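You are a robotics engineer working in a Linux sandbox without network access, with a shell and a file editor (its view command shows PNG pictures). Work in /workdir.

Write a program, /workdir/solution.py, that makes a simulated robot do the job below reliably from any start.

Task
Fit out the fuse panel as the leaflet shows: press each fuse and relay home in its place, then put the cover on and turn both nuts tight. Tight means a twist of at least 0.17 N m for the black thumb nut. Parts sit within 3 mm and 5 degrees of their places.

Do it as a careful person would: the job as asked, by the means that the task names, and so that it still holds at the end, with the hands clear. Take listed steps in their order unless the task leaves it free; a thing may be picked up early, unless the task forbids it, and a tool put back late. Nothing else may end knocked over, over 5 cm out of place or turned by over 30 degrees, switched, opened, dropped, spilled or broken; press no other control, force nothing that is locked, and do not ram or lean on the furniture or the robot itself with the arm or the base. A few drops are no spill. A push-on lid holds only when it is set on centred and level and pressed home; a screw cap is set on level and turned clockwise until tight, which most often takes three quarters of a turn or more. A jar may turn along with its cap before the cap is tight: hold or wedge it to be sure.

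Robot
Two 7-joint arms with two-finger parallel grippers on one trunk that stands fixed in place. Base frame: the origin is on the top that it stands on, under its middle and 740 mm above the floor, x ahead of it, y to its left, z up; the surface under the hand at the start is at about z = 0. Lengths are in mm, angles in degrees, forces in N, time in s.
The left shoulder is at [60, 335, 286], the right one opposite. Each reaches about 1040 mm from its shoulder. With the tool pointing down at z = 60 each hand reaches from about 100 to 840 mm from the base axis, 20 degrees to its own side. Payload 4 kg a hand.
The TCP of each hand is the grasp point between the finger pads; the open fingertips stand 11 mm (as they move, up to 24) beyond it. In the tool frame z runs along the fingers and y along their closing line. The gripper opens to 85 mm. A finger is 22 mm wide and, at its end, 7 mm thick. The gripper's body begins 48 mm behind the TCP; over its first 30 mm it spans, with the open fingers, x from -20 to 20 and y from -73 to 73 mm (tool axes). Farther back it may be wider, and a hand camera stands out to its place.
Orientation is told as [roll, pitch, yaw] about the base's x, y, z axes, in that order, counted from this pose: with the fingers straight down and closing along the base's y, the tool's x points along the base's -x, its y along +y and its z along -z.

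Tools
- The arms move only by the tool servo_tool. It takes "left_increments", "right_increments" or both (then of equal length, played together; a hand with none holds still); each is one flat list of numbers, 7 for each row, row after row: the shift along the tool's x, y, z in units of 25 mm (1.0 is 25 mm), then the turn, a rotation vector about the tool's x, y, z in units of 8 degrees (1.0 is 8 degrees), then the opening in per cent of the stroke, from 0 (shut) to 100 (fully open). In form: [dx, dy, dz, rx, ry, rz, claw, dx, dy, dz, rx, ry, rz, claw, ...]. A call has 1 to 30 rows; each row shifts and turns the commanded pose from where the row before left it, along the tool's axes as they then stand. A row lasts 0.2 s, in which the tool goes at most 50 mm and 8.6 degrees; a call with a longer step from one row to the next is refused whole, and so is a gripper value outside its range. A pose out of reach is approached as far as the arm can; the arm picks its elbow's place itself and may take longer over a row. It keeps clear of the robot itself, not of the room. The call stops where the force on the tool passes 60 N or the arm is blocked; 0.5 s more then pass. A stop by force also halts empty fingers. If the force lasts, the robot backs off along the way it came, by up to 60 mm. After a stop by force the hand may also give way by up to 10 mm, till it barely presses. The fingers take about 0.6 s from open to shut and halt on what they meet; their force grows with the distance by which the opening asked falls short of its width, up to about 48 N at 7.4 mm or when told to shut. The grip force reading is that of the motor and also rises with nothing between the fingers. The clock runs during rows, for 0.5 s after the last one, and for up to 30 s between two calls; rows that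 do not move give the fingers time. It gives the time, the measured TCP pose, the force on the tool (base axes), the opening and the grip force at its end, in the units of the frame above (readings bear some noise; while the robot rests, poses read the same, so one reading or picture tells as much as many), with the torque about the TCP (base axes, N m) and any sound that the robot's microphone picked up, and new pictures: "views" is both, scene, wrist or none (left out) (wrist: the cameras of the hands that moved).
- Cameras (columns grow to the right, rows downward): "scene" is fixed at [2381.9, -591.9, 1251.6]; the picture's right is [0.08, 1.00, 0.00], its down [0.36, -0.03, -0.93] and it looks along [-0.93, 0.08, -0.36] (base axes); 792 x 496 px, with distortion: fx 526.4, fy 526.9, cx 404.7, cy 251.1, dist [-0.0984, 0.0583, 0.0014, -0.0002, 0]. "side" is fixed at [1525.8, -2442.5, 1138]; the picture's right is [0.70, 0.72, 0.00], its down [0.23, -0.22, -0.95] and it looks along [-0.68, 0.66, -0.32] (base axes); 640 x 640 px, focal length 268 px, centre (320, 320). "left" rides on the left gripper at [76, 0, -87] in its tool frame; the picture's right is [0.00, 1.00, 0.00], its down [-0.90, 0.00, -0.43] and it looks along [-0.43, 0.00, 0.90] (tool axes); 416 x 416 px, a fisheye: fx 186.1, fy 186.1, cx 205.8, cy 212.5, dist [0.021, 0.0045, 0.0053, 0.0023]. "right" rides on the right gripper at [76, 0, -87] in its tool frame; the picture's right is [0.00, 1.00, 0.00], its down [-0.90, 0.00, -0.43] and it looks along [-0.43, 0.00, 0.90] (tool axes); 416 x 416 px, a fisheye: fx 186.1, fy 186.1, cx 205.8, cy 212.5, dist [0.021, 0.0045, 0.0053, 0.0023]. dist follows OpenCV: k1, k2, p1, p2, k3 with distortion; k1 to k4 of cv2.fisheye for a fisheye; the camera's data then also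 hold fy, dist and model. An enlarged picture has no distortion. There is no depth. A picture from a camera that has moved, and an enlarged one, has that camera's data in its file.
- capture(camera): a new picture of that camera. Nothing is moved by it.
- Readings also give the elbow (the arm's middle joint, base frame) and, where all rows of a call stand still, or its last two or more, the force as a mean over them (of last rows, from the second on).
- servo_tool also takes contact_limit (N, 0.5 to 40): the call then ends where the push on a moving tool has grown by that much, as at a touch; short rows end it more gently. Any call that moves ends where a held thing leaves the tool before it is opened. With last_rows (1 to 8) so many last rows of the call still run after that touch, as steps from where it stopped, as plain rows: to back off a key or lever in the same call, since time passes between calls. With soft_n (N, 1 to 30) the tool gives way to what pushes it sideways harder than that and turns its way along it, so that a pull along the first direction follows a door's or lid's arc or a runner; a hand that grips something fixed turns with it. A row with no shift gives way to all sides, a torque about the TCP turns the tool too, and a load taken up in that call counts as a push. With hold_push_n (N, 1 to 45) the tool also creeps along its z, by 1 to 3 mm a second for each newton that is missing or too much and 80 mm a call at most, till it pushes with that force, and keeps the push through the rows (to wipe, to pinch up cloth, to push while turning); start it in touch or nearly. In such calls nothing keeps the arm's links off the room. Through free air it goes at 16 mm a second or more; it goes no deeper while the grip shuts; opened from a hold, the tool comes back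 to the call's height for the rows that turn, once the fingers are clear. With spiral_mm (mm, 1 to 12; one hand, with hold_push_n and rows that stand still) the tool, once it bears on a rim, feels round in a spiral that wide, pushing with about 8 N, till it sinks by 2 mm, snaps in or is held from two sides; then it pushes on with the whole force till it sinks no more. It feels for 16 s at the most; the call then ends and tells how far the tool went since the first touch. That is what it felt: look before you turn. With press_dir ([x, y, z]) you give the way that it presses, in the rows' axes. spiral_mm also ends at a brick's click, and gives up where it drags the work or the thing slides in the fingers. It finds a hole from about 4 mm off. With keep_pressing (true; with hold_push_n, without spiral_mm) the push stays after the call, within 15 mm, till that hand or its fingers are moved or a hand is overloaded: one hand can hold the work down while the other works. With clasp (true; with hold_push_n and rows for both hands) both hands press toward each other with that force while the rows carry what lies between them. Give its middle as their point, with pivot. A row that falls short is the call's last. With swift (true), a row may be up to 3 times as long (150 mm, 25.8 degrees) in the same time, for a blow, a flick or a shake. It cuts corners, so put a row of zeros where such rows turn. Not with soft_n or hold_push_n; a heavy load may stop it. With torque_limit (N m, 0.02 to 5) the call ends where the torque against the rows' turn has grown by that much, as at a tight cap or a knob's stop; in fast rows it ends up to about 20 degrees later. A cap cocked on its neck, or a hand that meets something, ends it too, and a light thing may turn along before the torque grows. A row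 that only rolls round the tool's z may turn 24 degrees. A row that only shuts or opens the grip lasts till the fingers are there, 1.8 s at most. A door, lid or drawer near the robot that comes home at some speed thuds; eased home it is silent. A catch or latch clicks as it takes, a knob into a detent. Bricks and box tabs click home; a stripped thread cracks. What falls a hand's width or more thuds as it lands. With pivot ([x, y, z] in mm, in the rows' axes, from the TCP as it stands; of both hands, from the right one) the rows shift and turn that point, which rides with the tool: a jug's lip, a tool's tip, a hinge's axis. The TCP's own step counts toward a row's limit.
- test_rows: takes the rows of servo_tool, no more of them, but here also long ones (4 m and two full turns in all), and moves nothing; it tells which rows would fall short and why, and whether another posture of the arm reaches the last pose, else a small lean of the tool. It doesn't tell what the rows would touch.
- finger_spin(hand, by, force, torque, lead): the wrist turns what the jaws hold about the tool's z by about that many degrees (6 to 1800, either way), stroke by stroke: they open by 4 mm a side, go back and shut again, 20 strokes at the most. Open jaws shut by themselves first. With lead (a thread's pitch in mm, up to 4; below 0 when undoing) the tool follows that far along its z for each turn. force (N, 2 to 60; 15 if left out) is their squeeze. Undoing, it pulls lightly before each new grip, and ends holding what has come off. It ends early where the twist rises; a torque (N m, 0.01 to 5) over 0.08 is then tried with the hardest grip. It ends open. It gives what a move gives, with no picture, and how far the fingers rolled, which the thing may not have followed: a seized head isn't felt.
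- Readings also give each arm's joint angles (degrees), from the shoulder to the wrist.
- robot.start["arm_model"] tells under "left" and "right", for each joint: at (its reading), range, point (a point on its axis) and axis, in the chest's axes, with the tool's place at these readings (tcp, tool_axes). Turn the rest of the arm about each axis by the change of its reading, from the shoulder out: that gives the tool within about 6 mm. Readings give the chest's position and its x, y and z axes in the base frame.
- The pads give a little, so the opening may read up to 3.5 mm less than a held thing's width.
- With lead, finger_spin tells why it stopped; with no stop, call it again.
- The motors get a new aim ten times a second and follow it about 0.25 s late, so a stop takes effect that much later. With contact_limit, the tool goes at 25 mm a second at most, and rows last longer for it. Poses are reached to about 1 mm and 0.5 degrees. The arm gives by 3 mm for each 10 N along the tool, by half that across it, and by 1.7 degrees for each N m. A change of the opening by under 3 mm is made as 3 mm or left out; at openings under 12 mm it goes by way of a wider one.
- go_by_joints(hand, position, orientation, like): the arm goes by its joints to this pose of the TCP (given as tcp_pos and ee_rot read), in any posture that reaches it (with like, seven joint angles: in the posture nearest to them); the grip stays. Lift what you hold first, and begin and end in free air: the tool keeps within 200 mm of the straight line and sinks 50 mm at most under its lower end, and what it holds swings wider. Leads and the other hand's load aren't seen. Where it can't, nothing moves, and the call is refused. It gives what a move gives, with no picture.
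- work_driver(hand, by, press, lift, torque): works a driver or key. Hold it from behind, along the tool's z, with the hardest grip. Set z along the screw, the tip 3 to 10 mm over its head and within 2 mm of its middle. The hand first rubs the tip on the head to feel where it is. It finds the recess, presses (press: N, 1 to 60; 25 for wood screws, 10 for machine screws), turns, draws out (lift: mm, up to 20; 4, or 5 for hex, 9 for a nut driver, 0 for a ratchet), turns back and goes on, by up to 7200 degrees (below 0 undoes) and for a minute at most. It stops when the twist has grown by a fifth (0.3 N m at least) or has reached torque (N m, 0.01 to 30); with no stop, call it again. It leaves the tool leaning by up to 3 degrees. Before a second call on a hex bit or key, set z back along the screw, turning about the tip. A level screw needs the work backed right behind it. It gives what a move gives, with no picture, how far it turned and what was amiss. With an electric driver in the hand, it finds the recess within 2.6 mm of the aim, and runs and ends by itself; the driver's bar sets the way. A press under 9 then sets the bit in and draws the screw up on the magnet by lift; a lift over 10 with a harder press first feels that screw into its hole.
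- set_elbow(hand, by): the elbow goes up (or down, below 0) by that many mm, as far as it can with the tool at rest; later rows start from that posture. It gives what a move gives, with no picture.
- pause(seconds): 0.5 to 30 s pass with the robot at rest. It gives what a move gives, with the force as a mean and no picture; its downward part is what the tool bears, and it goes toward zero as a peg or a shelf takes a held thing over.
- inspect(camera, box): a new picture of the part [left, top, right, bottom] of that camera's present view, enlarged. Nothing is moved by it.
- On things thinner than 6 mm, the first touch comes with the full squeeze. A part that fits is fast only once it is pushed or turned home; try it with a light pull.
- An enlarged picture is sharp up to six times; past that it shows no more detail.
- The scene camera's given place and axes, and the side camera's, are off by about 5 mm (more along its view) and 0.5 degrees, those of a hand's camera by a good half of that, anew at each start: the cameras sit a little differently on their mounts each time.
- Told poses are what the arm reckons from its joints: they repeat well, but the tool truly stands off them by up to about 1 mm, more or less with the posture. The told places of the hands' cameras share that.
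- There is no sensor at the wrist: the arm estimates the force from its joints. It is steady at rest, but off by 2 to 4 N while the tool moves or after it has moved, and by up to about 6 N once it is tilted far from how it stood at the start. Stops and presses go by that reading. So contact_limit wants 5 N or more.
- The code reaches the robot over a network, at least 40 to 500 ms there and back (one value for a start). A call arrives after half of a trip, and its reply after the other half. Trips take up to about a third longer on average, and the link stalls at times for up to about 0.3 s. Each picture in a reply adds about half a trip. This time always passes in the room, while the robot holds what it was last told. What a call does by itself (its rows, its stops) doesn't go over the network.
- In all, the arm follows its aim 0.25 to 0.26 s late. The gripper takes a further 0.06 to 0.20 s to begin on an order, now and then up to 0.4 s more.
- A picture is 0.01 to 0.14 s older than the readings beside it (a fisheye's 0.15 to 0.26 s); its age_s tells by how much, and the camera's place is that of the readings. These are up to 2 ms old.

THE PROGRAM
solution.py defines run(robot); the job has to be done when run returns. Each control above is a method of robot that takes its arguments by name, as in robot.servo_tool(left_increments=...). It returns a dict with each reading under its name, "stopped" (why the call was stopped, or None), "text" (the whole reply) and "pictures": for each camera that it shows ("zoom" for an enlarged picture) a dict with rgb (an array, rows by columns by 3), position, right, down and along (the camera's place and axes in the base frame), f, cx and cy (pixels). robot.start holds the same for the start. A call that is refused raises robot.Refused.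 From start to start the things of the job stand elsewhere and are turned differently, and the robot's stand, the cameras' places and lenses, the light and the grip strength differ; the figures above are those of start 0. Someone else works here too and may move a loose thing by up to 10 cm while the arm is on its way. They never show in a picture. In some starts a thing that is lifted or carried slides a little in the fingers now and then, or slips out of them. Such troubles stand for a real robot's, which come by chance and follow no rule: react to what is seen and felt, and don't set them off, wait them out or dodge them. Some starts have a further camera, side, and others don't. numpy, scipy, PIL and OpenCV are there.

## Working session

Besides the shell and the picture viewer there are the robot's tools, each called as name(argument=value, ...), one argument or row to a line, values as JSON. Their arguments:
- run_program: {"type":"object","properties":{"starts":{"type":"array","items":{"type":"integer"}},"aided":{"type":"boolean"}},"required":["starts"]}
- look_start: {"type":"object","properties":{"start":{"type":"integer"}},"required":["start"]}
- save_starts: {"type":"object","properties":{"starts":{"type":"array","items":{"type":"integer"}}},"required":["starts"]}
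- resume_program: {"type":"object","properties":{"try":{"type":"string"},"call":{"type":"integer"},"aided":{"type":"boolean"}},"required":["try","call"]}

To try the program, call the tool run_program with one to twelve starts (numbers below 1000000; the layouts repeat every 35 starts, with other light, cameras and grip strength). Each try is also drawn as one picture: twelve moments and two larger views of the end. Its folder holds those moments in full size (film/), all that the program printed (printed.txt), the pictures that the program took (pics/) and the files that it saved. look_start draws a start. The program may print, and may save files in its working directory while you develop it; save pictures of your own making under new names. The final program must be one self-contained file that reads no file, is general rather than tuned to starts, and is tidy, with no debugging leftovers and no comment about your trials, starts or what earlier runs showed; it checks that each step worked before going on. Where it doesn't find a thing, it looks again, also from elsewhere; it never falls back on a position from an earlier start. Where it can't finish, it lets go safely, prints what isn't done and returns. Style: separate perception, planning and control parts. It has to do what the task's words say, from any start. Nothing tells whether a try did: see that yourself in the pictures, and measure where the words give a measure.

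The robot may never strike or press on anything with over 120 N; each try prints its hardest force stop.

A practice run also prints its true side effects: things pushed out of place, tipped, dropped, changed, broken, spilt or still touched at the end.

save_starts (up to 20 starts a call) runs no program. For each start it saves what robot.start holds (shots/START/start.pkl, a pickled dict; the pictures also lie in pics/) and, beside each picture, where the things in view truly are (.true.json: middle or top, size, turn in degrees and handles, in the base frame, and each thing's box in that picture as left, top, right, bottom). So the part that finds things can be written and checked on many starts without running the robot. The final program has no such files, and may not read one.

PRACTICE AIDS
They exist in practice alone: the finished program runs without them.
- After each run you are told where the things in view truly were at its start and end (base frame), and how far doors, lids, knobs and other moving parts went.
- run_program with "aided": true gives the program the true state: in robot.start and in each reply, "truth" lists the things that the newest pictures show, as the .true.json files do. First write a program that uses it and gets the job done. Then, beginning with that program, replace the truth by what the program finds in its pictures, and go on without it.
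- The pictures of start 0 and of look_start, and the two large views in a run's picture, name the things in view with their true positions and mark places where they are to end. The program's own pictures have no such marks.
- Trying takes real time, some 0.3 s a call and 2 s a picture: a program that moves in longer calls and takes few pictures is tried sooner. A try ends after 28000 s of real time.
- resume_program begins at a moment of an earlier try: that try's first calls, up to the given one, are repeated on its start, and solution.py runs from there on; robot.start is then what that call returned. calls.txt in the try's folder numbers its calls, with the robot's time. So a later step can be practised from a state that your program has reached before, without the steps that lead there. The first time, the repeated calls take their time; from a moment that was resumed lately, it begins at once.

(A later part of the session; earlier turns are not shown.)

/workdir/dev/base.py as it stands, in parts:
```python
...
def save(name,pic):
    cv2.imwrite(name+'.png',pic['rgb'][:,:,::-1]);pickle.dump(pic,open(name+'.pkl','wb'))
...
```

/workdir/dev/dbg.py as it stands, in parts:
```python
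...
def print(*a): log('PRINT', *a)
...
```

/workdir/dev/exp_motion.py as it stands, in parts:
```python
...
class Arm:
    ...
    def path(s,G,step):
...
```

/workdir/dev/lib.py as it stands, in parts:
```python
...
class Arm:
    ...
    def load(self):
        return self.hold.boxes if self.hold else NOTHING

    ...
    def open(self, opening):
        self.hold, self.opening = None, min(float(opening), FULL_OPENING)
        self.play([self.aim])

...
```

View /workdir/tmp/a.png

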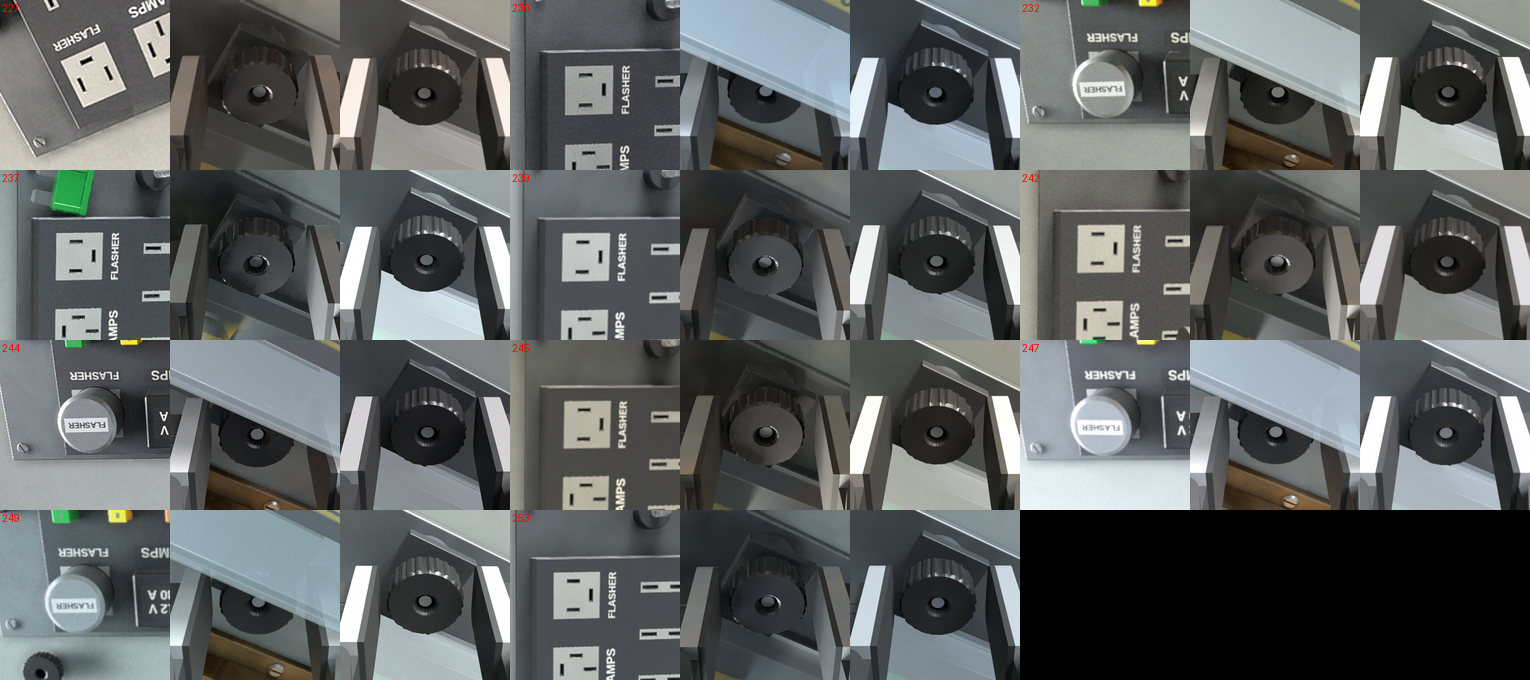

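```bash
cd /workdir; cat > tmp/fin2.py <<'E'
import glob,json,os,numpy as np,collections
from PIL import Image,ImageDraw
panel=collections.defaultdict(lambda:(580,-40),{227:(480,-40),232:(580,-90),249:(530,-90)})
S=250;im=Image.new('RGB',(S*6,S*4))
for n,d in enumerate(sorted(glob.glob('runs/058_*'))):
    s=int(d.split('start')[-1]);C=[l.split() for l in open(d+'/calls.txt') if l[0].isdigit()]
    P=dict(zip([int(c[0]) for c in C if c[3]=='inspect'],sorted(glob.glob(d+'/pics/*_zoom.png'),key=lambda p:int(os.path.basename(p).split('_')[0]))))
    first=min(int(c[0]) for c in C if c[3]=='finger_spin');c=[]
    for k in P:
        if not 500<k<first: continue
        j=json.load(open(P[k][:-3]+'json'));q=np.array([panel[s][0]+66,panel[s][1]+52,45])-j['position'];z=q@j['along']
        if z<60: continue
        u,v=j['cx']+j['f']*(q@j['right'])/z,j['cy']+j['f']*(q@j['down'])/z;I=Image.open(P[k]);r=j['f']*16/z
        if r<u<I.size[0]-r and r<v<I.size[1]-r: c.append((-r,k,I.crop((int(u-2.6*r),int(v-2.6*r),int(u+2.6*r),int(v+2.6*r)))))
    c.sort(key=lambda x:x[0]);print(s,[(k,round(-r)) for r,k,_ in c][:4])
    for i,(r,k,t) in enumerate(c[:2]):
        im.paste(t.resize((S,S),Image.LANCZOS),((n%3*2+i)*S,n//3*S));ImageDraw.Draw(im).text(((n%3*2+i)*S+2,n//3*S+2),f'{s} call {k}',fill='red')
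im.save('tmp/a.png')
E
python tmp/fin2.py
```

```text
227 [(854, 68), (541, 63), (1227, 32), (663, 19)]
230 [(720, 64), (1048, 54), (1069, 32), (1117, 9)]
232 [(618, 62), (863, 61), (1212, 35), (1290, 7)]
237 [(659, 64), (991, 30), (1043, 7), (1022, 6)]
239 [(548, 65), (807, 63), (1145, 32), (1193, 9)]
242 [(730, 62), (1152, 32), (1184, 9), (1202, 9)]
244 [(657, 62), (1070, 36), (1100, 11), (1118, 9)]
245 [(641, 63), (997, 31), (1009, 12), (1045, 9)]
247 [(637, 63), (1025, 35), (1028, 17), (1062, 10)]
249 [(728, 63), (1061, 35), (1120, 13), (1117, 10)]
253 [(658, 67), (1070, 31), (1123, 7), (1104, 6)]
```

View /workdir/tmp/a.png

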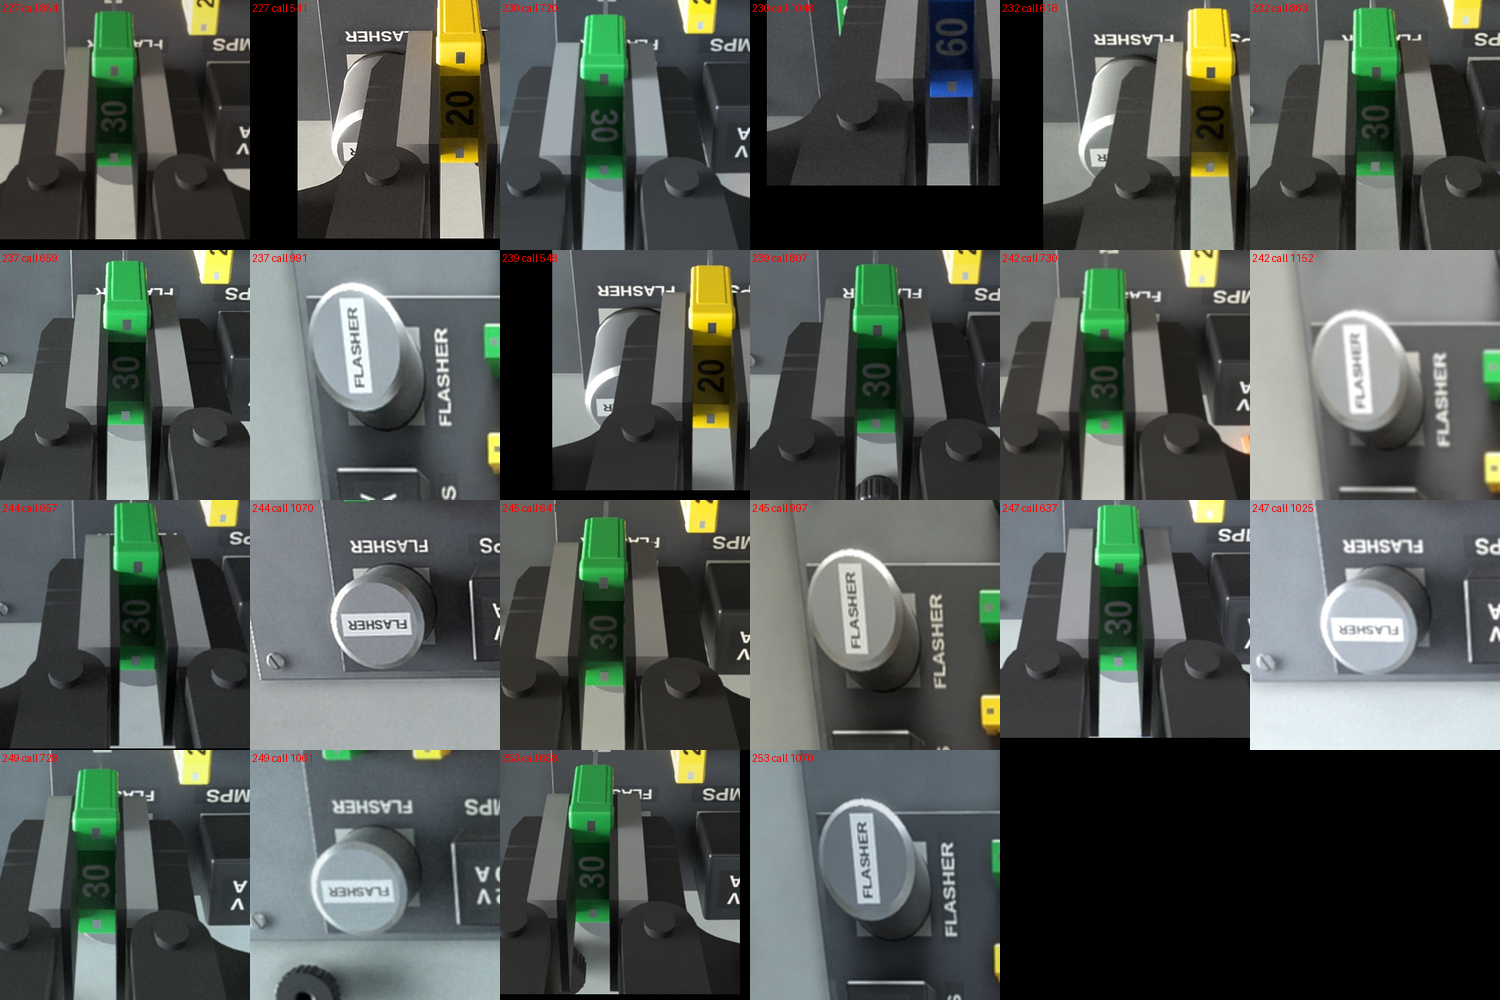

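```bash
cd /workdir; sed -e 's/if r<u<I.size\[0\]-r and/if 28<r<40 and r<u<I.size[0]-r and/' -e 's/(S\*6,S\*4)/(S*6,S*2)/' -e 's/c\[:2\]/c[:1]/' -e 's/(n%3\*2+i)/(n%6)/g' -e 's#n//3#n//6#g' tmp/fin2.py > tmp/fin3.py; python tmp/fin3.py >/dev/null
```

```text
(no output)
```

View /workdir/tmp/a.png

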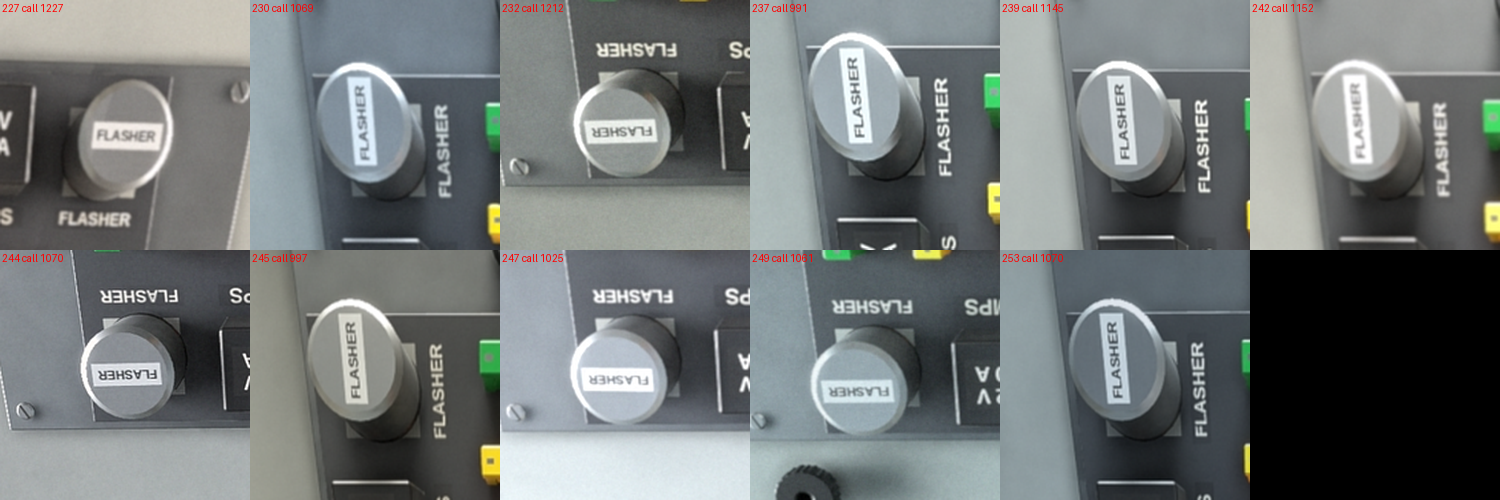

